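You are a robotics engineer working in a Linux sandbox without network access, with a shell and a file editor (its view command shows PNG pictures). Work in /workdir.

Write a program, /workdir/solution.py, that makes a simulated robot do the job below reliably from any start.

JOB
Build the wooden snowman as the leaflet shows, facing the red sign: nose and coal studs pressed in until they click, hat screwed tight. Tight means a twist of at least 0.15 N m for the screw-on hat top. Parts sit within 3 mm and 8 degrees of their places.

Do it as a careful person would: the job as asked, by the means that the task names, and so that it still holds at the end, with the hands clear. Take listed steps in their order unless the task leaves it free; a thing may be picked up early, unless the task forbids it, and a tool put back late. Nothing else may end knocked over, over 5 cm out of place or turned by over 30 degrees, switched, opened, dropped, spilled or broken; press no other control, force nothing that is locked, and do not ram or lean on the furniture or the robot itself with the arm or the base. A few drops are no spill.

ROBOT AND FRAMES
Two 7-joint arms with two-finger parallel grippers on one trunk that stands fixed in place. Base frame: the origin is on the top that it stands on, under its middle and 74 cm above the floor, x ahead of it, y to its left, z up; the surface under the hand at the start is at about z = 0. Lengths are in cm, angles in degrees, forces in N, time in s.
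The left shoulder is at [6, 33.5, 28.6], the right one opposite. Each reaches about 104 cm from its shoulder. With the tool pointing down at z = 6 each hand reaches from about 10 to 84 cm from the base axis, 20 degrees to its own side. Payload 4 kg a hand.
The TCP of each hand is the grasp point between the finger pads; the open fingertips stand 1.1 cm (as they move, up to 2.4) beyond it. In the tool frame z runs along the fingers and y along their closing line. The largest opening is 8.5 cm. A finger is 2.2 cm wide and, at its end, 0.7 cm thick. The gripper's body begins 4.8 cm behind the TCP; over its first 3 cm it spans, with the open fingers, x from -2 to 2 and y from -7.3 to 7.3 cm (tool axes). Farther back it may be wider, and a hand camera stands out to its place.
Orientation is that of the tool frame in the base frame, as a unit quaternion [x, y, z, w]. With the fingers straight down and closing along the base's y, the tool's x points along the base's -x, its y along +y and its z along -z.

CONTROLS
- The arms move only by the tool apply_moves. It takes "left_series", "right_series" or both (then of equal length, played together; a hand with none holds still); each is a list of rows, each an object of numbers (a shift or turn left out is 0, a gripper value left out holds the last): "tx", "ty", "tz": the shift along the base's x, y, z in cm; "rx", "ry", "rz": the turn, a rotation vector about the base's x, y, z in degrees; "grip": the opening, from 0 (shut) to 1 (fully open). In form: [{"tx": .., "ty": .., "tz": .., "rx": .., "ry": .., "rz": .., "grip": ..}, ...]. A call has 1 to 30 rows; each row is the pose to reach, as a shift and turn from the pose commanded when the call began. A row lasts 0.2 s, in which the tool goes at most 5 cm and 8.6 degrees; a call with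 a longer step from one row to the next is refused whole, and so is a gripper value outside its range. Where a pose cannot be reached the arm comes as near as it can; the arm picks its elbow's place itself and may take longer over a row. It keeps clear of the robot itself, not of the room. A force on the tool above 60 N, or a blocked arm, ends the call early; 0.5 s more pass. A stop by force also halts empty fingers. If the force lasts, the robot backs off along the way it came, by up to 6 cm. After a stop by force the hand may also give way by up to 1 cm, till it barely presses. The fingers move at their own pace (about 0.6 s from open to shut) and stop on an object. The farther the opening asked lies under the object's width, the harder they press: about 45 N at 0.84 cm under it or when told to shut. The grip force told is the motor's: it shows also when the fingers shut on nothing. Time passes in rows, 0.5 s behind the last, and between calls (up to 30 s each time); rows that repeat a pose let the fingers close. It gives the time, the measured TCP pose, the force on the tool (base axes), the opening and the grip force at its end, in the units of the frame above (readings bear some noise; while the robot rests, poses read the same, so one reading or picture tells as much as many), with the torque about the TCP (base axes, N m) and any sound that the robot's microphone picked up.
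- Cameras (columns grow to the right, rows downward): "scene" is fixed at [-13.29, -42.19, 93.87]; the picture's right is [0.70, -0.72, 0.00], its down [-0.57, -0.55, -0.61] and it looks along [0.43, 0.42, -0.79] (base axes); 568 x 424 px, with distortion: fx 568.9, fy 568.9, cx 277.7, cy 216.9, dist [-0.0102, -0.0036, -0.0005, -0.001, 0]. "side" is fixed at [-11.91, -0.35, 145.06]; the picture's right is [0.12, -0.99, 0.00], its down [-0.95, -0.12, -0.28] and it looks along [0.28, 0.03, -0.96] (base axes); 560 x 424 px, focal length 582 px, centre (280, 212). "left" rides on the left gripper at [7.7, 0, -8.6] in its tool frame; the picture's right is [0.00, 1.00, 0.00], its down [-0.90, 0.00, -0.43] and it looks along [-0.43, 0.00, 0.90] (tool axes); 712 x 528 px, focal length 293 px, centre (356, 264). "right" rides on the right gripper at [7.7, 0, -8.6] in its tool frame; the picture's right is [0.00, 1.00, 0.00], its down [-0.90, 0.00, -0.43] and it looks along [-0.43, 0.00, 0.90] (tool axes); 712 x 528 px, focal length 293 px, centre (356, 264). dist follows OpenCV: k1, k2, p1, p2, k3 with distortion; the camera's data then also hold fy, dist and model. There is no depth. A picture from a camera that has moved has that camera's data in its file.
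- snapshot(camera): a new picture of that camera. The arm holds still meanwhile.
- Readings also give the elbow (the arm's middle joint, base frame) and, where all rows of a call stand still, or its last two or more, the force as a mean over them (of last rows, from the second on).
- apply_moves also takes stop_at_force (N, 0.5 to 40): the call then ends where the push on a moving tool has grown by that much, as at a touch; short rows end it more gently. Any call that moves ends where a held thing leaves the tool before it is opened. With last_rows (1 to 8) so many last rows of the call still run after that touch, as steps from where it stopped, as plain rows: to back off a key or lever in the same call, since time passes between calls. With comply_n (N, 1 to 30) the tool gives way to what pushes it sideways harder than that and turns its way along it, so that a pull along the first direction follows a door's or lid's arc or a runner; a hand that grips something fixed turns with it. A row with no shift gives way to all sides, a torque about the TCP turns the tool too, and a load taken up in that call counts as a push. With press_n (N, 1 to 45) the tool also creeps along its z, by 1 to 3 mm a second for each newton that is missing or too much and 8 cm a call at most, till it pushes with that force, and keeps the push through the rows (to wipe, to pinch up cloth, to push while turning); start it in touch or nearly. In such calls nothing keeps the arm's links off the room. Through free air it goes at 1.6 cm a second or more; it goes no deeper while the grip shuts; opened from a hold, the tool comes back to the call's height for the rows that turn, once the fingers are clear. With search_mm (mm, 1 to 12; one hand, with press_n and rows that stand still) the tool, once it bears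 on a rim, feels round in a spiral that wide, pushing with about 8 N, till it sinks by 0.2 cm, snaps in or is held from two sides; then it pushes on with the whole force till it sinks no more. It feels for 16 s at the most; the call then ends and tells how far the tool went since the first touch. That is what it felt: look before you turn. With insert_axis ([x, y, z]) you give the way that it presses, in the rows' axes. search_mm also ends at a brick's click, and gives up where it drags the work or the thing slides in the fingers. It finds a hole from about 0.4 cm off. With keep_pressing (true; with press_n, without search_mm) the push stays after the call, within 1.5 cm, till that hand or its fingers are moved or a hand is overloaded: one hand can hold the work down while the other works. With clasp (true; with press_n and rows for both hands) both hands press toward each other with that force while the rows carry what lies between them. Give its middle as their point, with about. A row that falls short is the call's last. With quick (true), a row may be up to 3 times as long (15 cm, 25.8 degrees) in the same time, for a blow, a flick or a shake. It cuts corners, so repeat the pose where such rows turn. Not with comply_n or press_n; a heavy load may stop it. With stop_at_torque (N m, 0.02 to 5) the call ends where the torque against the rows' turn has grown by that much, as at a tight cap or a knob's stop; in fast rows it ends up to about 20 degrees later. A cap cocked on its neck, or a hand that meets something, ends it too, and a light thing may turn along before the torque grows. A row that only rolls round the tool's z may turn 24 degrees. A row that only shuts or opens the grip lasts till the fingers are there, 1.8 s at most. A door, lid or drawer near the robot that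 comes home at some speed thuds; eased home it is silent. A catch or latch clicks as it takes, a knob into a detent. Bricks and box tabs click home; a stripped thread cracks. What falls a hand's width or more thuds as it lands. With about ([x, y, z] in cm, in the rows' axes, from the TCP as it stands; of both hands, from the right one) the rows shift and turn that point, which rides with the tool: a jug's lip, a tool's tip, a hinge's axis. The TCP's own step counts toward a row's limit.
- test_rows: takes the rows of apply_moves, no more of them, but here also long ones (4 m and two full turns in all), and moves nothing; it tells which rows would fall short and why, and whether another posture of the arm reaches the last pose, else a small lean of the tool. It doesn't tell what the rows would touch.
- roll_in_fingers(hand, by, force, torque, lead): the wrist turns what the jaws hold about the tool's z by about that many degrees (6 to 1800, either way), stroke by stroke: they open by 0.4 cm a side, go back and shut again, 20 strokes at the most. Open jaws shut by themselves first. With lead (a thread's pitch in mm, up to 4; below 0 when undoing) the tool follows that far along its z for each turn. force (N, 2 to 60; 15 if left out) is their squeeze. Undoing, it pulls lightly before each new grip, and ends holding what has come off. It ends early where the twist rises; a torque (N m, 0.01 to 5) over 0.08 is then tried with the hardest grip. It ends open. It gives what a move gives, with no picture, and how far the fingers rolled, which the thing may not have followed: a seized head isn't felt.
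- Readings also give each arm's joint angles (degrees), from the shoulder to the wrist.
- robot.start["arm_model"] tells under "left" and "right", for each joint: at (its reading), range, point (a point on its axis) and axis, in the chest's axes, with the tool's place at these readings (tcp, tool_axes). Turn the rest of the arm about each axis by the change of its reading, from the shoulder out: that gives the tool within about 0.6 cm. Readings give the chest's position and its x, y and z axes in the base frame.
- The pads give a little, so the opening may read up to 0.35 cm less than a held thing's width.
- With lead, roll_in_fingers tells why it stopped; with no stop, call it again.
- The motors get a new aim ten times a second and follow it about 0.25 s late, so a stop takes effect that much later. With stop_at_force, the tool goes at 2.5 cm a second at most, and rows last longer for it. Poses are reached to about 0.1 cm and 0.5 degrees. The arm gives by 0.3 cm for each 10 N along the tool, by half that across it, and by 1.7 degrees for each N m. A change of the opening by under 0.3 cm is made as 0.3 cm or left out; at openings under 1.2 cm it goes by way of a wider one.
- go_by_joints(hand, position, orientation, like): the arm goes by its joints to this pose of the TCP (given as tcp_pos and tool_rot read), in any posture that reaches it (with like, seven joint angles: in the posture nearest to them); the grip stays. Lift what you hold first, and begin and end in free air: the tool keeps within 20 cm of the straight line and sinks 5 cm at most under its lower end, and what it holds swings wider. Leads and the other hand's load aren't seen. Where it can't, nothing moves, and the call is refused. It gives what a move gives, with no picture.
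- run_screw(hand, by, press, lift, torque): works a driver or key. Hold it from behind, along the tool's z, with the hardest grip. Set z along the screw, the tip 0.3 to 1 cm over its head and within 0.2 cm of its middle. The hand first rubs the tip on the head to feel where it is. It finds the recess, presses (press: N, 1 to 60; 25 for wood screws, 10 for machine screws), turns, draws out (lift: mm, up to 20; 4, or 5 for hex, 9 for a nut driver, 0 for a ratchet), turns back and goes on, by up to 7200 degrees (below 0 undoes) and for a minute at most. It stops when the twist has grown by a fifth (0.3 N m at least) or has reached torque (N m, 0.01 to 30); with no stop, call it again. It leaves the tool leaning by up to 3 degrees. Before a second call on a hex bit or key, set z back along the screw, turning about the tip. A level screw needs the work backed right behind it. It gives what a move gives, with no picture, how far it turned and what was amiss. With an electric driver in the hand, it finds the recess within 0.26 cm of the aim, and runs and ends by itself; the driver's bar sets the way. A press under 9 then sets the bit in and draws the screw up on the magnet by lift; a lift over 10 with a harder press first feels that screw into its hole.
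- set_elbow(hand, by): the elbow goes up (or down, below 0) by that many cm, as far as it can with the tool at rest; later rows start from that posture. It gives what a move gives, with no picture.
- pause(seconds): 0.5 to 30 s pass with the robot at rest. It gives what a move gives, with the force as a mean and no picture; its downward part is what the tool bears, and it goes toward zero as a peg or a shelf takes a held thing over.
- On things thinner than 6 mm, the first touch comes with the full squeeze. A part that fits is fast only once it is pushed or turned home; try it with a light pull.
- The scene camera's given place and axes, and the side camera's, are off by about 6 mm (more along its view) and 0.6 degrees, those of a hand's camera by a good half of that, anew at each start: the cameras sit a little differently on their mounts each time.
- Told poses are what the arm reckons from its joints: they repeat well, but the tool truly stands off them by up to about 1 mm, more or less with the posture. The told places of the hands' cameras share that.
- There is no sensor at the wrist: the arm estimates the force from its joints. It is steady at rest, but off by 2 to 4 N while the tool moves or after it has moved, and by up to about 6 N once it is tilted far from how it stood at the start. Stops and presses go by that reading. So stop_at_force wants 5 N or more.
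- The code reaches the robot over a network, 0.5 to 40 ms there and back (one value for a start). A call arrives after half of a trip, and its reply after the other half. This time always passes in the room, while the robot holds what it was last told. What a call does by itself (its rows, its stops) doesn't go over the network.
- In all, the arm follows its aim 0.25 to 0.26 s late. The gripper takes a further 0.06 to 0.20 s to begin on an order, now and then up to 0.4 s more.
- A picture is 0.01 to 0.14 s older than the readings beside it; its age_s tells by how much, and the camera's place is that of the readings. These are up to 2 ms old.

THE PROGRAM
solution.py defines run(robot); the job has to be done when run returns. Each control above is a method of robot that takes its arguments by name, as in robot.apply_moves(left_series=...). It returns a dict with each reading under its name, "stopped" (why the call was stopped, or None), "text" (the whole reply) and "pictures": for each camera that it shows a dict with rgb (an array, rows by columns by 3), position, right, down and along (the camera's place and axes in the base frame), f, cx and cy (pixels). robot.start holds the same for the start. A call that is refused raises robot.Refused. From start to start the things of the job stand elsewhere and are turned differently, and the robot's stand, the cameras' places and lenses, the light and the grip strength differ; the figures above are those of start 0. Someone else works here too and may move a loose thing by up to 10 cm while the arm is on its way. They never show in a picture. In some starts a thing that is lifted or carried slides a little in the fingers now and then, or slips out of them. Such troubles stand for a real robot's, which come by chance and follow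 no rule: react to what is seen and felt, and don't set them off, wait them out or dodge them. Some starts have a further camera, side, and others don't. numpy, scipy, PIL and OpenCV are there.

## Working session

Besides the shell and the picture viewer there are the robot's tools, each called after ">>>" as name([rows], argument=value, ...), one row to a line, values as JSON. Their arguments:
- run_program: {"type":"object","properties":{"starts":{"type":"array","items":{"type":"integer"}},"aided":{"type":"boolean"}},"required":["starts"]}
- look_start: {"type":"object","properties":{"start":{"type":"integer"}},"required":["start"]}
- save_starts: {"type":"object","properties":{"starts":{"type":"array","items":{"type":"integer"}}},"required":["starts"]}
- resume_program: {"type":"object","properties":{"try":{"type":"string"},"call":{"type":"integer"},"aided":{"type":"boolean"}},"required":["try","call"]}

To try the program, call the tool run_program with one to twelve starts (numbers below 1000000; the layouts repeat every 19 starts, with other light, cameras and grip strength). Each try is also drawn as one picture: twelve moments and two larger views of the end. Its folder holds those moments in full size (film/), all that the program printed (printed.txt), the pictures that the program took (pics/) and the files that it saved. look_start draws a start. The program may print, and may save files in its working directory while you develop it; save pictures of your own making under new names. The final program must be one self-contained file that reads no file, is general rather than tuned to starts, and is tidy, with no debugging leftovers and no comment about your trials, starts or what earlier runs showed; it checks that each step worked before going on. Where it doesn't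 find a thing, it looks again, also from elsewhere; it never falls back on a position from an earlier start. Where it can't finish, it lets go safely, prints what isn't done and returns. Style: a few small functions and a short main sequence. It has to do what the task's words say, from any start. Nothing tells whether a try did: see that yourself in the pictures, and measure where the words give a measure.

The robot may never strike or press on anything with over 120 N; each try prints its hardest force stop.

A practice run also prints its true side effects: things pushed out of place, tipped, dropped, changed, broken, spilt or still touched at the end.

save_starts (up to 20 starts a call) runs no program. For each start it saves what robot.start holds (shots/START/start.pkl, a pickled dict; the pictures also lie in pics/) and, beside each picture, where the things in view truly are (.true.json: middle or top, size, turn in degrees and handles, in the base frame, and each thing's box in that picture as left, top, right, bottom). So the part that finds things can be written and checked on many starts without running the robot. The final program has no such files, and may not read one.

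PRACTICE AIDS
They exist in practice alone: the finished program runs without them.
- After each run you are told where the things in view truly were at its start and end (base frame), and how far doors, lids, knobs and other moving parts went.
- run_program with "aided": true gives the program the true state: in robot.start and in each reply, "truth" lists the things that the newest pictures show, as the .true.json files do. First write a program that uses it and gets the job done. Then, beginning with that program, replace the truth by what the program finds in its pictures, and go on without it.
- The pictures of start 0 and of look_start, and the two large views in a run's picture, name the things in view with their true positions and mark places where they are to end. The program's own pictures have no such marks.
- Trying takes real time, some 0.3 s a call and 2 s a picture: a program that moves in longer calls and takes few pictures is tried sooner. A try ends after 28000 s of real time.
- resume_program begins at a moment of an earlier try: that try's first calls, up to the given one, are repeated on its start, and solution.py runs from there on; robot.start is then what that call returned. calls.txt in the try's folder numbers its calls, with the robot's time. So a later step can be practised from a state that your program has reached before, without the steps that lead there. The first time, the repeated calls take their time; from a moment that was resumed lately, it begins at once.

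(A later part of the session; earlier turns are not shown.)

```bash
cd /workdir; cat src/h_job.py
```

```text
# ---------------------------------------------------------------- looking about

def survey(cell):
    """Looks over the whole table from above, each time from other places, and finds what is missing."""
    for arm in sorted(cell.arms, key=is_parked):
        for x, y in ((38, 28), (14, 28), (24, 2)):
            point = [x, y * SIDE[arm.hand], 0] + cell.chance.normal(0, 1 + 60 * cell.daring, 3) * (X + Y)
            cell.eyes.look(view(cell, point, Z - 0.25 * X, 42, [arm]))
    cell.eyes.find(6)
    cell.clutter = clutter(cell, cell.eyes.pictures[-6:])


def search(cell, name):
    """Looks for a thing from two sides where it was last; failing that, everywhere."""
    if name in cell.eyes.lost:
        point = cell.eyes.lost.pop(name) * (X + Y) + 3 * Z
        for side in (1, -1):
            cell.eyes.look(view(cell, point, [-0.4, 0.5 * side, 1], 23 if name in PUSH_FITS else 32))
        cell.eyes.find(2, 0.7 * CONVINCING)
    else:
        survey(cell)
    if name not in cell.things and name not in cell.eyes.lost:
        raise Trouble(f'the {kind(name)} is not in sight')


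def face(cell, name):
    """Looks at a ball from its front, going round it till the front shows; tells whether it did."""
    ball = cell.things[name]
    front = ball.pose[:3, 0] * (X + Y) if ball.base else -X
    for count, yaw in enumerate((0, 100, -100, 180), 1):
        middle = apply(ball.pose, BALLS[name][1] / 2 * Z)
        cell.eyes.look(view(cell, middle, apply(turn(Z, yaw), front) + (0.55 if ball.base else 0.85) * Z, 21), name)
        if cell.eyes.orient(ball, count):
            return True
    if ball.base:
        raise Trouble(f'the front of the {name} ball is not in sight')
    return False


def inspect(cell, name):
    """Measures the finished snowman anew, from its front and from both sides."""
    cell.eyes.stir(*SEATS)
    for yaw in (-60, 0, 60):
        pose = cell.things[name].pose @ turn(Z, yaw)
        cell.eyes.look(view(cell, apply(pose, 10 * Z), pose[:3, 0] + 0.6 * Z, 27), *SEATS)
    cell.inspected = True


# ---------------------------------------------------------------- taking and putting down

def widths_of(arm):
    return arm.width, arm.width + LOOSE


def close_in(arm, tool, name):
    """Brings open fingers round a part, feeling for what may be in the way."""
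    arm.move(tool @ shift(0, 0, (inv(tool) @ arm.pose)[2, 3] + 1))
    if not arm.move(tool, touch=12):
        raise Trouble(f'something is in the way to the {kind(name)}')
    arm.move(tool)


def take(cell, name, plan):
    """Looks at a part from just before it, grips it and lifts it."""
    (way, grip, hold), part = plan, cell.things[name]
    arm = reach(cell, way, min(hold.width + SPARE, OPEN), f'to the {kind(name)}')
    planned, lift = part.pose @ grip, lift_of(part)
    cell.eyes.look(arm, name)
    if differ(part.pose @ grip, planned, 0.8, 10):
        raise Trouble(f'the {kind(name)} does not lie as it seemed to')
    close_in(arm, part.pose @ grip, name)
    arm.fingers(0)
    if abs(arm.width - hold.width) > 0.4:
        cell.eyes.forget(name)
        raise Trouble(f'the fingers missed the {kind(name)}')
    arm.held_width, arm.way_out, arm.course, arm.attempts = arm.width, None, [], 0
    local = inv(arm.pose) @ part.pose
    cell.fastened.discard(name)
    cell.eyes.put(name, arm, shift(-apply(local, hold.height * Z)[1] * Y) @ local, cell.eyes.roll_doubt(part) < 15)
    arm.step(lift, speed=5)


def handiness(cell, name, spots):
    """How good places are for a part to lie in: with room all round, near, and easy to reach."""
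    others = [thing.body() for thing in cell.things.values() if thing.name != name]
    spheres = np.vstack([TRUNK, cell.clutter, [[*cell.site[:3, 3], DISC + 4]]] + others)
    spheres = spheres[spheres[:, 2] < 12]
    room = (norm(spots[:, None, :2] - spheres[:, :2], axis=-1) - spheres[:, 3]).min(1)
    merit = np.minimum(room, 9) - 0.06 * norm(spots - cell.things[name].pose[:3, 3], axis=1)
    return merit + cell.chance.normal(0, 0.3, len(spots)) - abs(spots[:, :2] - [30, 0]) @ [0.1, 0.03]


def rests(cell, name):
    """Poses to put a part down in, the better ones first, and whether it may be rolled about its axis there."""
    if name == 'stand':
        yield cell.site @ shift(0.05 * Z), False
        return
    spots = block(range(16, 42, 3), range(-36, 40, 3), 0)
    spots = spots[np.argsort(-handiness(cell, name, spots))]
    for tilt in RESTS[kind(name)]:
        for attempt, drop in enumerate((0.05, 0.05, 0.05, 0.4, 0.4, 0.9, 0.9)):
            yaw = cell.chance.uniform(0, 360) if tilt else 180
            pose = shift(spots[3 * attempt]) @ turn(Z, yaw) @ turn(Y, tilt) @ shift(0, 0, -HOLDS[kind(name)][0].height)
            yield shift(0, 0, drop - lowest(name, pose)) @ pose, bool(tilt or attempt or name not in BALLS)


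def put_down(cell, name):
    part = cell.things[name]
    arm = part.base
    for goal, any_roll in rests(cell, name):
        tools = goal @ (ROLLS if any_roll else ROLLS[:1]) @ inv(part.local)
        way = best_way(cell, approach(tools, LIFT * Z), widths_of(arm), arms=[arm])
        if way:
            break
    reach(cell, way, widths_of(arm)[1], f'to put the {kind(name)} down')
    arm.move(way.path[-1], touch=7)
    cell.eyes.put(name, None, shift(0, 0, -lowest(name, part.pose)) @ part.pose, roll_known=False)
    back_out(cell, arm)
    cell.eyes.look(view(cell, part.pose[:3, 3], Z - 0.4 * X, 32 if name == 'stand' else 22), name)


def nudge(cell, name):
    """Pushes a loose part a little way toward more room, with shut fingers."""
    part, ways = cell.things[name], []
    body, floor, tools = part.body(), lowest(name, part.pose), VIEWS[48:] @ shift(0, 0, -fingertip(0))
    middle = np.r_[body[:, :2].mean(0), floor]
    tools[:, 2, 3] += 0.25 - hand_gaps(tools, 0, TRUNK)[1].min(1)
    for push in ring(1, 0, 12) if name in SEATS and part.base is None else ():
        behind = ((middle - body[:, :3]) @ push + body[:, 3]).max() + 1.6
        starts, stroke = shift(middle - behind * push) @ tools, (behind + 4) * push
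        paths = np.concatenate([approach(starts, -4 * starts[:, :3, 2]), approach(starts, stroke)[:, ::-1]], 1)
        paths = paths[hand_gaps(starts, 0, body)[0].min(1) > 0.2]
        cost = -0.1 * handiness(cell, name, middle[None] + 6 * push)[0]
        ways += [best_way(cell, paths, [0], [name], cost)] if len(paths) else []
    way = best_of(filter(None, ways))
    arm = reach(cell, way, 0, f'to get at the {kind(name)}')
    cell.eyes.look(arm, name)
    cell.eyes.forget(name)
    if arm.move(way.path[0] @ shift(4 * Z), touch=8):
        arm.move(way.path[-1], touch=8)
    arm.way_out = arm.pose[:3, 3] - 4 * arm.pose[:3, 2], 0


def set_aside(cell, name):
    """Moves a part to where it's out of the way or easier to take."""
    for goal, any_roll in rests(cell, name):
        plan = plan_transfer(cell, name, goal, LIFT * Z, any_roll, HOLDS[kind(name)])
        if plan:
            take(cell, name, plan)
            return put_down(cell, name)
    nudge(cell, name)
    raise Trouble(f'the {kind(name)} could not be gripped as it lay')


# ---------------------------------------------------------------- building

def in_the_way(cell, site):
    """The loose parts that lie where the stand and the hands need room."""
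    return [name for name, thing in cell.things.items() if name in SEATS and thing.base is None
            and (norm(thing.body()[:, :2] - site[:2, 3], axis=1) < DISC + 2 + thing.body()[:, 2]).any()]


def choose_site(cell, name):
    """Settles where the stand is to be: facing the robot, with room for a hand on either side."""
    fixed = np.vstack([cell.clutter] + [thing.body() for thing in cell.things.values() if thing.name not in (name, *SEATS)])

    def merit(site):
        room = (norm(fixed[:, :2] - site[:2, 3], axis=1) - fixed[:, 3]).min() - DISC
        return min(room, 5) - len(in_the_way(cell, site)) - abs(site[:2, 3] - [33, 13]) @ [0.3, 0.1]

    cell.site = max(shift(block(range(29, 38), range(2, 25), 0)) @ turn(Z, 180), key=merit)


def set_up(cell, name):
    """Clears the stand's site, then moves the stand there."""
    blocking = in_the_way(cell, cell.site)
    set_aside(cell, blocking[0] if blocking else name)


def entry(name):
    """How far from its seat a part starts on its straight way in."""
    return SEATS[name].depth + 2.2


def stop_gap(name):
    """How far from its seat a part's straight way in ends."""
    return 0.1 if name in PUSH_FITS else dict(hat=0.75, tree=0.2).get(name, 0.05)


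def fetch(cell, name):
    """Takes a part so that it can go to its seat; where no grip allows that, it is first laid elsewhere."""
    if cell.eyes.roll_doubt(cell.things[name]) > 15 and name in BALLS and not face(cell, name):
        return set_aside(cell, name)
    seat = cell.seat(name)
    gap = stop_gap(name) + 0.1
    goal, way = seat @ shift(gap * Z), (entry(name) - gap) * seat[:3, 2]
    plan = plan_transfer(cell, name, goal, way, name not in BALLS, HOLDS[kind(name)][:1])
    if plan:
        take(cell, name, plan)
    else:
        set_aside(cell, name)


def line_up(cell, name, aim):
    """Brings a held part just before its rod or hole, watched from the side by the other hand.

    That hand then holds the stand if the part is to be pushed in sideways.
    """
    part, depth, seat = cell.things[name], SEATS[name].depth, cell.seat(name)
    arm, planned = part.base, aim(depth)
    sides = np.outer([1, -1], arm.pose[:3, 1]) + 0.22 * (Z + seat[:3, 2])
    helper = view(cell, apply(seat, (depth + 1) * Z), sides, 25)
    cell.eyes.unsettle(part)
    for gap in (1.4, 0.7, 0.25):
        if gap < 0.5 and SEATS[name].base in BALLS:
            hold_stand(cell, helper)
        cell.eyes.look(helper, SEATS[name].base)
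        cell.eyes.look(arm)
        if differ(aim(depth), planned, 1.2, 9):
            raise Trouble(f'the {kind(name)} has shifted in the fingers')
        arm.move(aim(depth + gap), speed=5)


def slide_in(cell, name, aim):
    """Moves a part that is lined up to its seat. On a rim that takes the push it feels for the way in."""
    part, axis = cell.things[name], cell.seat(name)[:3, 2]
    arm, end = part.base, stop_gap(name)
    free = arm.move(aim(max(SEATS[name].depth - 1.4, end)), touch=8)
    if not free and name != 'hat':
        arm.press(-axis, 9, search_mm=3.5)
    elif name in PUSH_FITS:
        arm.press(-axis, 9)
    left = (part.pose[:3, 3] - cell.seat(name)[:3, 3]) @ axis - end
    if left > 0.2 and name != 'hat':
        arm.step(-left * axis, touch=10)
    cell.eyes.stir(name)


def insert(cell, name):
    """Puts a held part on its rod or into its hole, lets go, and sees that it is there."""
    part, seat, end = cell.things[name], SEATS[name], stop_gap(name)
    arm, helper, rolls = part.base, cell.other(part.base), ROLLS[:1] if name in BALLS else ROLLS

    def tool(roll, gap):
        return cell.seat(name) @ shift(gap * Z) @ roll @ inv(part.local)

    paths = approach(tool(rolls, end + 0.4), (entry(name) - end - 0.4) * cell.seat(name)[:3, 2])
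    way, arm.attempts = best_way(cell, paths, widths_of(arm), arms=[arm]), arm.attempts + 1
    if way is None or arm.attempts > 3:
        return put_down(cell, name)
    reach(cell, way, widths_of(arm)[1], f'to the place of the {kind(name)}')
    line_up(cell, name, partial(tool, rolls[way.index]))
    slide_in(cell, name, partial(tool, rolls[way.index]))
    cell.eyes.look(helper)
    offset = inv(cell.seat(name)) @ part.pose
    log('   offset', offset[:3, 3], '%.1f' % angle(offset[:3, 2], Z))  # DEBUG
    if norm(offset[:3, 3]) > end + 0.45:
        raise Trouble(f'the {kind(name)} did not go in')
    if name == 'hat':
        hold_stand(cell, helper)
        arm.roll(360, TIGHT)
    rest = shift(np.clip(offset[2, 3], 0, 1) * (name in FASTENED) * Z) @ turn(Z, heading(offset[:, 0]))
    cell.eyes.put(name, cell.things[seat.base], seat.pose @ rest, roll_known=False)
    back_out(cell, arm)
    back_out(cell, helper)
    cell.eyes.stir(*BALLS if name == 'brim' else ())
    if name != 'hat':
        cell.eyes.look(helper if seat.base == 'stand' else arm, name)


def straighten(cell, name):
    """Turns a ball on the rod toward the sign."""
    ball, hold = cell.things[name], HOLDS[name][0]
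    back = turn(Z, -np.clip(heading(ball.local[:, 0]), -50, 50))
    around = np.concatenate([shift(hold.height * Z) @ ROLLS[::2] @ lean(0, tilt) for tilt in (0, 42, -57, -70, -85)])
    around = around @ shift(0, 0, 1 - fingertip(hold.width))
    before, after = ball.pose @ around, ball.pose @ back @ around
    paths = np.concatenate([approach(before, -6 * before[:, :3, 2]), approach(after, -6 * after[:, :3, 2])[:, ::-1]], 1)
    way = best_way(cell, paths, (hold.width, hold.width + SPARE), [name])
    arm = reach(cell, way, hold.width + SPARE, f'to turn the {name} ball')
    cell.eyes.look(arm, name)
    close_in(arm, ball.pose @ around[way.index], name)
    arm.fingers(0)
    arm.move(ball.pose @ back @ around[way.index])
    arm.way_out = way.path[-1, :3, 3], hold.width + SPARE
    cell.eyes.put(name, ball.base, ball.local @ back)
    back_out(cell, arm)
    cell.eyes.stir(*BALLS)


def click_in(cell, name):
    """Pinches a stud or the nose home against the back of its ball."""
    ball = cell.things[SEATS[name].base]
    radius, height = BALLS[ball.name]
    span = 2 * radius + length(name) - SEATS[name].depth
    around = np.array([lean(yaw, tilt) for yaw in (90, -90) for tilt in range(-50, -91, -8)])
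    around = shift(span / 2 + 0.1 - radius, 0, height / 2) @ around @ shift(0, 0, 0.9 - fingertip(span))
    tools = ball.pose @ around
    way = best_way(cell, approach(tools, -6 * tools[:, :3, 2]), (span, OPEN), [ball.name, name])
    arm = reach(cell, way, OPEN, f'to press the {kind(name)} in')
    cell.eyes.look(arm, name)
    close_in(arm, ball.pose @ around[way.index], name)
    for width in (span + 0.1, span - 0.3, 0):
        arm.fingers(width)
        if arm.reply.get('heard'):
            break
    home = arm.reply.get('heard') == 'snap' and arm.width < span + 0.2 or -0.25 < arm.width - span < 0.05
    if home:
        cell.fastened.add(name)
        cell.eyes.put(name, ball, SEATS[name].pose)
    back_out(cell, arm)
    cell.eyes.stir()
    cell.eyes.look(arm, name)
    if not home:
        raise Trouble(f'the {kind(name)} did not click')


def hold_stand(cell, arm):
    """Presses the stand to the table with shut fingers."""
    tools = np.array([turn(Z, yaw) @ shift(5.4, 0, PLATE + 0.4) @ lean(aside, tilt) @ shift(0, 0, -fingertip(0))
                      for yaw in range(30, 360, 30) for aside in (-30, 0, 30) for tilt in (-48, -60)])
    tools = cell.things['stand'].pose @ tools
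    tools[:, 2, 3] += PAD * abs(tools[:, 2, 0])
    way = best_way(cell, approach(tools, -4 * tools[:, :3, 2]), [0], arms=[arm])
    reach(cell, way, 0, 'to hold the stand')
    arm.move(way.path[-1], touch=8)
    arm.press(-Z, 30, keep_pressing=True)
    cell.eyes.stir()


def screw_tight(cell, name):
    """One hand holds the stand while the other screws the hat down."""
    hat, hold = cell.things[name], HOLDS[name][0]
    around = grips(name, hat.pose, hold, 0)
    way = best_way(cell, approach(hat.pose @ around, 5 * Z), (hold.width, hold.width + SPARE), [name])
    arm = reach(cell, way, hold.width + SPARE, 'to the hat')
    hold_stand(cell, cell.other(arm))
    cell.eyes.look(arm, name)
    close_in(arm, hat.pose @ around[way.index], name)
    tight = any(arm.roll(900, TIGHT) for _ in range(4))
    cell.eyes.put(name, hat.base, SEATS[name].pose)
    back_out(cell, arm)
    back_out(cell, cell.other(arm))
    cell.eyes.stir()
    cell.eyes.look(view(cell, hat.pose[:3, 3], 0.3 * Z - X, 22), name)
    if not tight:
        raise Trouble('the hat is not tight')
    cell.fastened.add(name)


# ---------------------------------------------------------------- the job

MOST_STEPS, MOST_SETBACKS = 160, 10


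def is_off(part):
    """Whether a seated part is farther from its place than is allowed."""
    offset = part.offset()
    return norm(offset[:3, 3]) > 0.28 or angle(offset[:3, 2], Z) > 7.5


def need(cell, name):
    """The action that a part needs next; None if it is done."""
    part = cell.things.get(name)
    if part is None:
        return search
    if name == 'stand':
        if cell.site is None:
            return choose_site
        return set_up if part.base or differ(part.pose, cell.site, 1.5, 10) and not cell.is_seated('big') else None
    if not cell.is_seated(name):
        return insert if part.base else fetch
    if name in BALLS and not cell.is_seated('hat'):
        return face if cell.eyes.roll_doubt(part) > 2.5 else straighten if abs(heading(part.local[:, 0])) > 3.5 else None
    if name in FASTENED and (name not in cell.fastened or is_off(part)):
        return screw_tight if name == 'hat' else click_in
    return fetch if name not in ON_ROD and is_off(part) else None


def next_step(cell):
    """The leaflet's next step, unless a hand has to be emptied or something lost has to be found first."""
    steps = [(action, name) for name in ('stand', *SEATS) if (action := need(cell, name))]
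    if steps and (steps[0][0] is insert or 'stand' not in cell.things):
        return steps[0]
    unload = [(put_down, cell.load(arm).name) for arm in cell.arms if cell.load(arm)]
    seek = [(search, name) for name in THINGS if cell.eyes.is_missing(name) and cell.setbacks[name] < 3]
    return next(iter(unload + seek + steps + [(inspect, 'stand')] * (not cell.inspected)), None)


def let_go(cell):
    """Notes what has slipped out of the fingers, and gets the hands out of tight places."""
    for arm in cell.arms:
        if cell.load(arm) and arm.held_width is None:
            cell.eyes.forget(cell.load(arm).name)
    for arm in cell.arms:
        back_out(cell, arm)


def build(cell):
    """Takes step after step till all is done, or till one part has failed too often."""
    name = 'stand'
    for _ in range(MOST_STEPS):
        try:
            let_go(cell)
            step = next_step(cell)
            if step is None or cell.setbacks[step[1]] >= MOST_SETBACKS:
                return
            action, name = step
            cell.inspected, cell.daring = False, 0.02 * cell.setbacks[name]
            action(cell, name)
        except (Trouble, cell.robot.Refused) as trouble:
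            print(f'{name}: {trouble}')
            cell.setbacks[name] += 1
            cell.eyes.stir(name)


def clear_away(cell):
    """Puts down what the hands still hold, and parks both arms."""
    for arm in 4 * cell.arms:
        try:
            let_go(cell)
            if cell.load(arm):
                put_down(cell, cell.load(arm).name)
            park(cell, arm)
        except (Trouble, cell.robot.Refused) as trouble:
            print(trouble)


def run(robot):
    cell = Cell(robot)
    build(cell)
    clear_away(cell)
    undone = [name for name in ('stand', *SEATS) if need(cell, name)]
    print(f'not done: {", ".join(undone)}' if undone else 'the snowman is built')
```

```bash
cd /workdir; cat src/f_1look.py src/f_2find.py
```

```text
# ---------------------------------------------------------------- how things look

Piece = namedtuple('Piece', 'colour points facing', defaults=[None])
Patch = namedtuple('Patch', 'far thing piece pixels', defaults=[None])
MOUNT = shift(CAMERA) @ turn(Y, -25.5) @ turn(Z, 90)
BEAD = np.vstack([ring(np.cos(up), np.sin(up), 8) for up in np.linspace(-1.3, 1.3, 5)])

# Each colour against the table's: mean and spread of log(red / green), log(blue / green) and log(green).
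COLOURS = dict(
    table=((0, 0, -.05), (.04, .035, .28)),
    white=((.2, .09, .15), (.045, .06, .22)),
    grey=((.19, .11, -.5), (.05, .06, .2)),
    black=((.09, .06, -1.22), (.1, .08, .32)),
    red=((1.15, .15, -1), (.38, .07, .55)),
    orange=((.76, -.48, -.35), (.1, .18, .3)),
    wood=((.39, -.2, -.15), (.06, .07, .38)),
    brown=((.47, -.33, -1.1), (.12, .12, .28)),
    straw=((.37, -.53, -.4), (.07, .13, .3)),
    fir=((-.38, -.27, -.55), (.14, .07, .28)))
# No edge shows against the same colour, but wood on wood has one, and black on the fingers has none.
MERGES = dict(wood=(), black=('black', 'limb'))


def block(*sides):
    return np.array(np.meshgrid(*sides), float).reshape(3, -1).T


def turned(colour, *profile):
    return Piece(colour, np.vstack([ring(r, z, int(20 + 5 * r)) for z, r in np.reshape(profile, (-1, 2))]))


def spot(pose, radius):
    return Piece('hole', apply(pose, ring(radius, 0, 16)), pose[:3, 2])


def shapes():
    """The convex pieces of each thing, with the marks that are on them."""
    shape = {name: [turned(*piece) for piece in pieces] for name, pieces in PROFILES.items()}
    shape['board'] = [Piece('wood', block((-10.5, 10.5), (-5.2, 5.2), (0, PLATE)))]
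    shape['leaflet'] = [Piece('white', apply(LEAFLET, block((-21, 21), (-14.85, 14.85), 0)))]
    shape['stand'] += [Piece('red', block((4.16, 5.84), (-3.04, 3.04), PLATE), Z)]
    shape['stand'] += [spot(shift(*SEATS[name].pose[:2, 3], PLATE - .05), .33) for name in ('broom', 'tree')]
    for ball, (_, height) in BALLS.items():
        shape[ball] += [spot(socket(ball) @ shift(-.09 * Z), .33), spot(shift(height * Z), .47), spot(turn(Y, 180), .47)]
    shape['middle'] += [spot(socket('middle', yaw, 35) @ shift(-.09 * Z), .33) for yaw in (90, -90)]
    shape['head'] += [spot(socket('head', yaw, 24), .2) for yaw in (24, -24)]
    return shape


SHAPES = shapes()


def balanced(rgb, table):
    """The picture in shares of the table's colour, and that colour; the old one where little table shows."""
    pixels = rgb[::4, ::4].reshape(-1, 3) + 1.0
    red, green, blue = pixels.T
    cloth = pixels[(abs(red / green - 0.8) < 0.11) & (abs(blue / green - 0.84) < 0.1) & (green > 70)]
    if len(cloth) > 1000:
        table = np.median(cloth[cloth[:, 1] >= np.median(cloth[:, 1])], axis=0)
    return cv2.GaussianBlur((rgb / table).astype(np.float32), (0, 0), 0.6), table


def likeness(image):
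    """How surely each pixel has each colour. Shaded white and glossy black both look grey; a hole is a dark dip."""
    red, green, blue = np.moveaxis(np.log(image + 0.08), -1, 0)
    tones = red - green, blue - green, green
    odds = {name: (1 + sum(((tone - m) / s) ** 2 for tone, m, s in zip(tones, mean, spread)) / 6) ** -4.5
            / np.float32(np.prod(spread)) for name, (mean, spread) in COLOURS.items()}
    total = sum(odds.values()) + 0.05
    like = {name: odds[name] / total for name in odds}
    dip = cv2.morphologyEx(green, cv2.MORPH_BLACKHAT, np.ones((27, 27)))
    return dict(like, white=like['white'] + 0.7 * like['grey'], black=like['black'] + 0.7 * (like['grey'] + like['brown']),
                steel=like['white'] + like['grey'] + like['black'], wood=like['wood'] + like['brown'] + like['straw'],
                orange=like['orange'] + like['brown'], hole=np.clip(2 * dip - 0.4, 0, 1))


def sample(image, pixels):
    """An image's values at places given as (column, row)."""
    flat = np.reshape(pixels, (-1, 2)).astype(np.float32)
    rows = np.resize(flat, (len(flat) // 512 + 1, 512, 2))
    values = cv2.remap(image, rows, None, cv2.INTER_LINEAR if image.dtype == np.float32 else cv2.INTER_NEAREST)
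    return values.reshape(-1, *image.shape[2:])[:len(flat)].reshape(np.shape(pixels)[:-1] + image.shape[2:])


def sunk(cell, thing):
    """The height on a thing's axis up to which its rod or peg is hidden in other things."""
    if thing.name == 'stand':
        return max((SEATS[name].pose[2, 3] + length(name) for name, part in cell.things.items()
                    if part.base is thing and name in ON_ROD), default=0)
    if isinstance(thing.base, Thing) and thing.name not in ON_ROD:
        return SEATS[thing.name].depth - thing.offset()[2, 3]
    on_board = thing.base is None and kind(thing.name) in ON_BOARD and thing.pose[2, 2] > 0.9
    return PLATE - thing.pose[2, 3] if on_board else 0


def layers_of(cell, thing, eye):
    """A thing's pieces where they are, with their distances; wide flat ones count as behind all else."""
    pose, floor, layers = thing.pose, sunk(cell, thing), []
    for colour, points, facing in SHAPES[kind(thing.name)]:
        if facing is not None:
            if unit(eye - apply(pose, points[0])) @ pose[:3, :3] @ facing > 0.35 and cell.eyes.roll_doubt(thing) < 15:
                layers.append(Patch(layers[0].far - 0.001, thing, Piece(colour, apply(pose, points), facing)))
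            continue
        wide = np.ptp(points[:, 0]) > 12
        if wide or points[:, 2].max() > floor:
            points = apply(pose, points if wide else np.maximum(points, [-np.inf, -np.inf, floor]))
            layers.append(Patch(norm(points.mean(0) - eye) + 100 * wide, thing, Piece(colour, points)))
    return layers


class Picture:
    """What a hand's camera saw, and where the robot's limbs were then."""

    def __init__(self, cell, arm, lens):
        shot = cell.robot.snapshot(camera=arm.hand)['pictures'][arm.hand]
        self.arm, self.lens, self.joints = arm, lens, {each: each.joints for each in cell.arms}
        self.tool = pose_of(shot['position'], np.transpose([shot['right'], shot['down'], shot['along']])) @ inv(MOUNT)
        self.focus, self.centre = shot['f'], np.array([shot['cx'], shot['cy']]) - 0.5
        self.image, lens.table = balanced(shot['rgb'], lens.table)
        self.like = likeness(self.image)
        arm.bias = shift(self.tool[:3, 3] - arm.reading[:3, 3])
        self.limbs = [sphere[:3] + sphere[3] * BEAD for sphere in TRUNK]
        for each in cell.arms:
            _, elbow, wrist = forward(each.hand, each.joints)
            self.limbs += [apply(each.pose, box[:3] + block(*[(-half, half) for half in box[3:6] + box[6]]))
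                           for box in hand_boxes(each.width)[:9 if each is arm else None]]
            places = np.r_[np.linspace(shoulder(each.hand), elbow, 8), np.linspace(elbow, wrist, 6)]
            self.limbs += [place + 5.5 * BEAD for place in places]
        self.draw(cell)

    def project(self, points):
        """Pixels and depths."""
        local = apply(inv(self.camera), points)
        return local[..., :2] / np.maximum(local[..., 2:], 0.3) * self.focus + self.centre, local[..., 2]

    def within(self, pixels, depths):
        return (abs(pixels - self.centre) < self.centre - 4).all(-1) & (depths > 4)

    def draw(self, cell):
        """Lists the known pieces from back to front, and works out which of them each pixel should show."""
        self.camera = self.tool @ self.arm.local @ self.lens.local
        self.eye = self.camera[:3, 3]
        layers = [Patch(norm(points.mean(0) - self.eye), None, Piece('limb', points)) for points in self.limbs]
        layers += [layer for thing in cell.things.values() for layer in layers_of(cell, thing, self.eye)]
        self.patches, self.shown = [Patch(np.inf, None, Piece('table', None))], np.zeros(self.image.shape[:2], np.int16)
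        for layer in sorted(layers, key=lambda layer: -layer.far):
            pixels, depths = self.project(layer.piece.points)
            if depths.max() > 2 and (pixels.max(0) > 0).all() and (pixels.min(0) < 2 * self.centre).all():
                outline = cv2.convexHull(np.clip(pixels, -9000, 9000).round().astype(np.int32))
                cv2.fillConvexPoly(self.shown, outline, len(self.patches))
                if layer.thing is None:
                    cv2.polylines(self.shown, [outline], True, len(self.patches), 5)
                self.patches.append(layer._replace(pixels=pixels))

    def explained(self, colour):
        """Which patches have that colour, or any colour."""
        return np.array([False] + [patch.piece.colour in (colour, 'limb') for patch in self.patches[1:]])

    def evidence(self, colour, points):
        """How much of a colour shows at these points, and whether that tells anything about something new there."""
        pixels, depths = self.project(points)
        far = np.array([0 if patch.thing and patch.thing.name == 'leaflet' else patch.far for patch in self.patches])
        far[self.explained(colour)] = 0
        plain = far[sample(self.shown, pixels)] > norm(points - self.eye, axis=-1)
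        return sample(self.like[colour], pixels), plain & self.within(pixels, depths)

    def showing(self, thing, points):
        """The pixels of these points, and whether that thing (None: the table) should show there."""
        pixels, depths = self.project(points)
        own = np.array([patch.thing is thing and patch.piece.colour != 'limb' for patch in self.patches])
        return pixels, own[sample(self.shown, pixels)] & self.within(pixels, depths)

    def colouring(self, thing):
        """How many pixels should show a thing, and what shares of them have its colours and the table's."""
        sums = np.zeros(3)
        for index, patch in enumerate(self.patches):
            if patch.thing is thing and patch.piece.colour in COLOURS:
                there = self.shown == index
                sums += there.sum(), self.like[patch.piece.colour][there].sum(), self.like['table'][there].sum()
        return sums[0], *sums[1:] / (sums[0] + 1e-9)

    def rim(self, index):
        """Points on a patch's outline that are in plain view, with their pixels and outward directions."""
        patch = self.patches[index]
        loop = cv2.convexHull(patch.pixels.astype(np.float32), returnPoints=False)[:, 0]
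        loop = np.r_[loop, loop[0]]
        sides = np.diff(patch.pixels[loop], axis=0)
        gone = np.r_[0, np.cumsum(norm(sides, axis=1))]
        at = np.linspace(0, gone[-1], int(np.clip(gone[-1] / 3, 10, 150)) + 2)[1:-1]
        points = np.transpose([np.interp(at, gone, column) for column in patch.piece.points[loop].T])
        out = unit(sides[np.clip(np.searchsorted(gone, at) - 1, 0, len(sides) - 1)] @ [[0, -1], [1, 0]])
        pixels, depths = self.project(points)
        inner, outer = sample(self.shown, pixels - 1.5 * out), sample(self.shown, pixels + 2.5 * out)
        merging = np.array([other.piece.colour in MERGES.get(patch.piece.colour, [patch.piece.colour])
                            for other in self.patches])
        clear = (inner == index) & (outer < index) & ~merging[outer] & self.within(pixels, depths)
        return points[clear], pixels[clear], out[clear]

    def edges(self, colour, pixels, out, reach):
        """How far out from each pixel that colour ends, within a reach, and how plain the edge is."""
        steps = np.arange(-reach.max() - 3, reach.max() + 3.1, 0.5)
        line = pixels[:, None] + steps[:, None] * out[:, None]
        image, like, steps = sample(self.image, line), sample(self.like[colour], line), steps[6:-6]
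        slope = norm(image[:, 7:-5] ** 2 - image[:, 5:-7] ** 2, axis=-1)
        contrast = norm(np.sqrt(image[:, 8:-4] + 0.05) - np.sqrt(image[:, 4:-8] + 0.05), axis=-1)
        ends = (like[:, :-12] + like[:, 2:-10] - like[:, 10:-2] - like[:, 12:]) / 2
        peak = np.pad((slope[:, 1:-1] >= slope[:, :-2]) & (slope[:, 1:-1] >= slope[:, 2:]), ((0, 0), (1, 1)))
        plain = peak * np.minimum(contrast / 0.2, 1) * np.clip(ends + 0.35, 0, 1)
        best = np.argmax(plain * np.exp(-(steps / reach[:, None]) ** 2) * (1 + contrast), axis=1)
        before, top, after = (slope[np.arange(len(best)), np.clip(best + i, 0, len(steps) - 1)] for i in (-1, 0, 1))
        nudge = np.clip((after - before) / (4 * top - 2 * before - 2 * after + 1e-6), -1, 1)
        return steps[best] + 0.5 * nudge, plain[np.arange(len(best)), best]
# ---------------------------------------------------------------- finding things

COMPASS = ring(1, 0, 12)[:, :2].T
ALONG = np.array([[.17], [.5], [.83]])
Find = namedtuple('Find', 'merit pose base', defaults=[None])
CONVINCING = 2.5


def sketch(name, floor):
    """A thing's rough look above a height on its axis: one piece for each colour, the widest first."""
    shape, pieces = SHAPES[kind(name)], []
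    for colour in dict.fromkeys(piece.colour for piece in shape if piece.colour in COLOURS):
        points = np.vstack([piece.points for piece in shape if piece.colour == colour])
        points = points[np.unique(np.argmax(points @ np.r_[BEAD, apply(turn(Z, 22), BEAD)].T, axis=0))]
        pieces.append(Piece(colour, np.maximum(points, [-np.inf, -np.inf, floor])))
    return sorted(pieces, key=lambda piece: -np.ptp(piece.points[:, 0]))


def agreement(pictures, pieces, poses, play):
    """For each pose: how much of its outline has the right colour inside and not outside."""
    seen, right = np.full(len(poses), 1e-6), np.zeros(len(poses))
    for colour, points, _ in pieces:
        points = carried(poses, points)
        middle = (points.max(1) + points.min(1))[:, None, None] / 2
        for picture in pictures:
            extremes = np.argmax(picture.project(points)[0] @ COMPASS, axis=1)
            corners = np.take_along_axis(points, extremes[..., None], 1)[:, :, None]
            sides, sight = np.roll(corners, -1, 1) - corners, picture.eye - middle
            scale, out = picture.focus / norm(sight, axis=-1), np.cross(unit(sight), sides)
            rim, weight, out = corners + ALONG * sides, norm(out, axis=-1) * scale / len(ALONG), unit(out)
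            room = ((corners - middle) * out).sum(-1)
            margin = play * np.minimum(room, 6) + 1.1 / scale
            inner, usable = picture.evidence(colour, rim - np.minimum(margin, room)[..., None] * out)
            outer, also = picture.evidence(colour, rim + margin[..., None] * out)
            weight = weight * usable * also
            seen, right = seen + weight.sum((1, 2)), right + (weight * inner * (1 - outer)).sum((1, 2))
    return (right / seen - 0.25) * seen ** 0.4


def best_guess(judge, guesses, spread, posed):
    """Breeds from the guesses whose poses are judged best, with ever less play."""
    chance = np.random.default_rng(len(guesses))
    for play in np.geomspace(0.45, 0.05, 11):
        merit = judge(posed(guesses), play)
        order = np.argsort(-merit)
        best = Find(merit[order[0]], posed(guesses[order[:1]])[0])
        guesses = np.tile(guesses[np.resize(order, 16)], (10, 1))
        guesses[16:] += chance.normal(0, 2 * play, guesses[16:].shape) * spread
    return best


def ground(cell, places):
    """The height of what a thing would rest on there."""
    level = np.zeros(len(places))
    if 'stand' in cell.things:
        level[norm(places[:, :2] - cell.things['stand'].pose[:2, 3], axis=1) < DISC] = PLATE
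    if 'board' in cell.things:
        level[(abs(apply(inv(cell.things['board'].pose), places)[:, :2]) < [10.5, 5.2]).all(1)] = PLATE
    return level


def blobs(pictures, colour, points, size):
    """The indices of the points where the pictures show that colour, but not all round it."""
    def vote(places):
        like, usable = np.swapaxes([picture.evidence(colour, places) for picture in pictures], 0, 1)
        return (like * usable).sum(0) / (usable.sum(0) + 0.3)
    votes = vote(points)
    likely = np.flatnonzero(votes > 0.3)
    votes = votes[likely] - vote(points[likely, None] + ring(0.9 * size, 0, 6)).mean(1)
    return likely[np.argsort(-votes)[:min((votes > 0.2).sum(), 100)]]


def resting(cell, pictures, name, tilt):
    """The best pose that the pictures offer for a thing that rests at about that tilt."""
    standing_in = kind(name) in ON_BOARD and not tilt
    pieces = sketch(name, SEATS[name].depth if standing_in else 0)
    colour, points, _ = pieces[name == 'brim' and not tilt]
    middle, size = points.mean(0), np.ptp(pieces[0].points[:, 0])

    def posed(guesses):
        poses = turn(Z, guesses[:, 3]) @ turn(Y, guesses[:, 4]) @ shift(-middle)
        return shift(guesses[:, :3] - lowest(name, poses)[:, None] * Z) @ poses

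    step = min(0.3 * size, 3)
    places = block(np.arange(-3, 70, step), np.arange(-62, 62, step), 0)
    places[:, 2] = 0.4 if standing_in else ground(cell, places) * (name in SEATS)
    places = places[blobs(pictures, colour, places + apply(posed(np.array([[0, 0, 0, 0, tilt]]))[0], middle), size)]
    lying = tilt % 180 > 0
    yaws = range(-120, -59, 10) if name == 'leaflet' else range(0, 360, 20) if lying or name not in SEATS else [180]
    guesses = np.array([[*place, yaw, tilt] for place in places for yaw in yaws])
    if not len(guesses):
        return Find(0, None)
    spread = step / 2, step / 2, 0, 10 * (len(yaws) > 1), 4 * lying
    find = best_guess(partial(agreement, pictures, pieces), guesses, spread, posed)
    return find._replace(merit=find.merit * (1.1 if tilt == FALLS.get(kind(name), [0])[0] else 1))


def seated(cell, pictures, name):
    """The best pose that the pictures offer for a part on its rod or in its hole."""
    def posed(guesses):
        return cell.seat(name) @ shift(abs(guesses[:, :1]) * Z) @ turn(X, guesses[:, 1]) @ turn(Y, guesses[:, 2])
    loose = name not in ON_ROD
    judge = partial(agreement, pictures, sketch(name, loose * SEATS[name].depth))
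    find = best_guess(judge, block(np.arange(0, 1, 0.2), 0, 0), [0.15, 5 * loose, 5 * loose], posed)
    return find._replace(merit=1.2 * find.merit, base=cell.things[SEATS[name].base])


def locate(cell, pictures, name, handled):
    finds = [resting(cell, pictures, name, tilt) for tilt in FALLS.get(kind(name), [0])]
    if handled and name in SEATS and SEATS[name].base in cell.things:
        finds.append(seated(cell, pictures, name))
    log('   locate', name, *['%.1f' % f.merit for f in finds])  # DEBUG
    return max(finds, key=lambda find: find.merit)


def darkness(pictures, ball, poses):
    """For each pose of a ball and each of its marks: how plainly a hole shows there; below 0 where none does."""
    marks = SHAPES[ball.name][1:]
    places = carried(poses, np.array([mark.points.mean(0) for mark in marks]))
    outward, total = np.array([mark.facing for mark in marks]) @ poses[:, :3, :3].swapaxes(1, 2), 0
    for picture in pictures:
        pixels, own = picture.showing(ball, places)
        scale = picture.focus / norm(picture.eye - places[0, 0])
        middle, around = (cv2.GaussianBlur(picture.like['hole'], (0, 0), cm * scale) for cm in (0.12, 0.45))
        facing = np.clip(4 * (unit(picture.eye - places) * outward).sum(-1) - 1.2, 0, 1)
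        total += own * facing * (sample(middle - around, pixels) - 0.22)
    return total


def orientation(pictures, ball):
    """A ball's pose by its marks, and whether its front hole was seen."""
    half = BALLS[ball.name][1] / 2 * Z

    def posed(guesses):
        first, tilt, last = guesses.T
        return shift(apply(ball.pose, half)) @ turn(Z, first) @ turn(Y, tilt) @ turn(Z, last) @ shift(-half)

    def best(firsts, tilts, lasts, spread):
        return best_guess(lambda poses, _: darkness(pictures, ball, poses).sum(1), block(firsts, tilts, lasts), spread, posed)

    find, around = best(range(0, 360, 4), 0, 0, [2, 0, 0]), range(0, 360, 10)
    if ball.base is None:
        others = best(range(0, 360, 4), 180, 0, [2, 0, 0]), best(around, range(25, 156, 10), around, [5, 5, 5])
        log('   orient', ball.name, *['%.2f' % f.merit for f in [find, *others]])  # DEBUG
        find = max(find._replace(merit=1.2 * find.merit + 0.15), *others, key=lambda find: find.merit)
    marks = darkness(pictures, ball, find.pose[None])[0]
    log('   marks', marks)  # DEBUG
    return find.pose, marks[0] > 0.12 and (ball.base is not None or marks[1:].sum() > 0.05)


def clutter(cell, pictures):
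    """Spheres for the wall behind the leaflet, and for places that show neither bare table nor a known thing."""
    places, seen, bare = block(range(14, 71, 4), range(-72, 73, 4), 0), False, False
    for picture in pictures:
        picture.draw(cell)
        pixels, open_table = picture.showing(None, places[:, None] + ring(1.4, 0, 5))
        seen |= open_table.all(1)
        bare |= (open_table * sample(picture.like['table'], pixels)).max(1) > 0.05
    taken = places[seen & ~bare]
    wall = apply(cell.things['leaflet'].pose, 18 * Y) if 'leaflet' in cell.things else 48 * X
    return np.r_[np.c_[taken + 4 * Z, np.full(len(taken), 4)], [[*wall + 1000 * X + 30 * Z, 1000]]]
```

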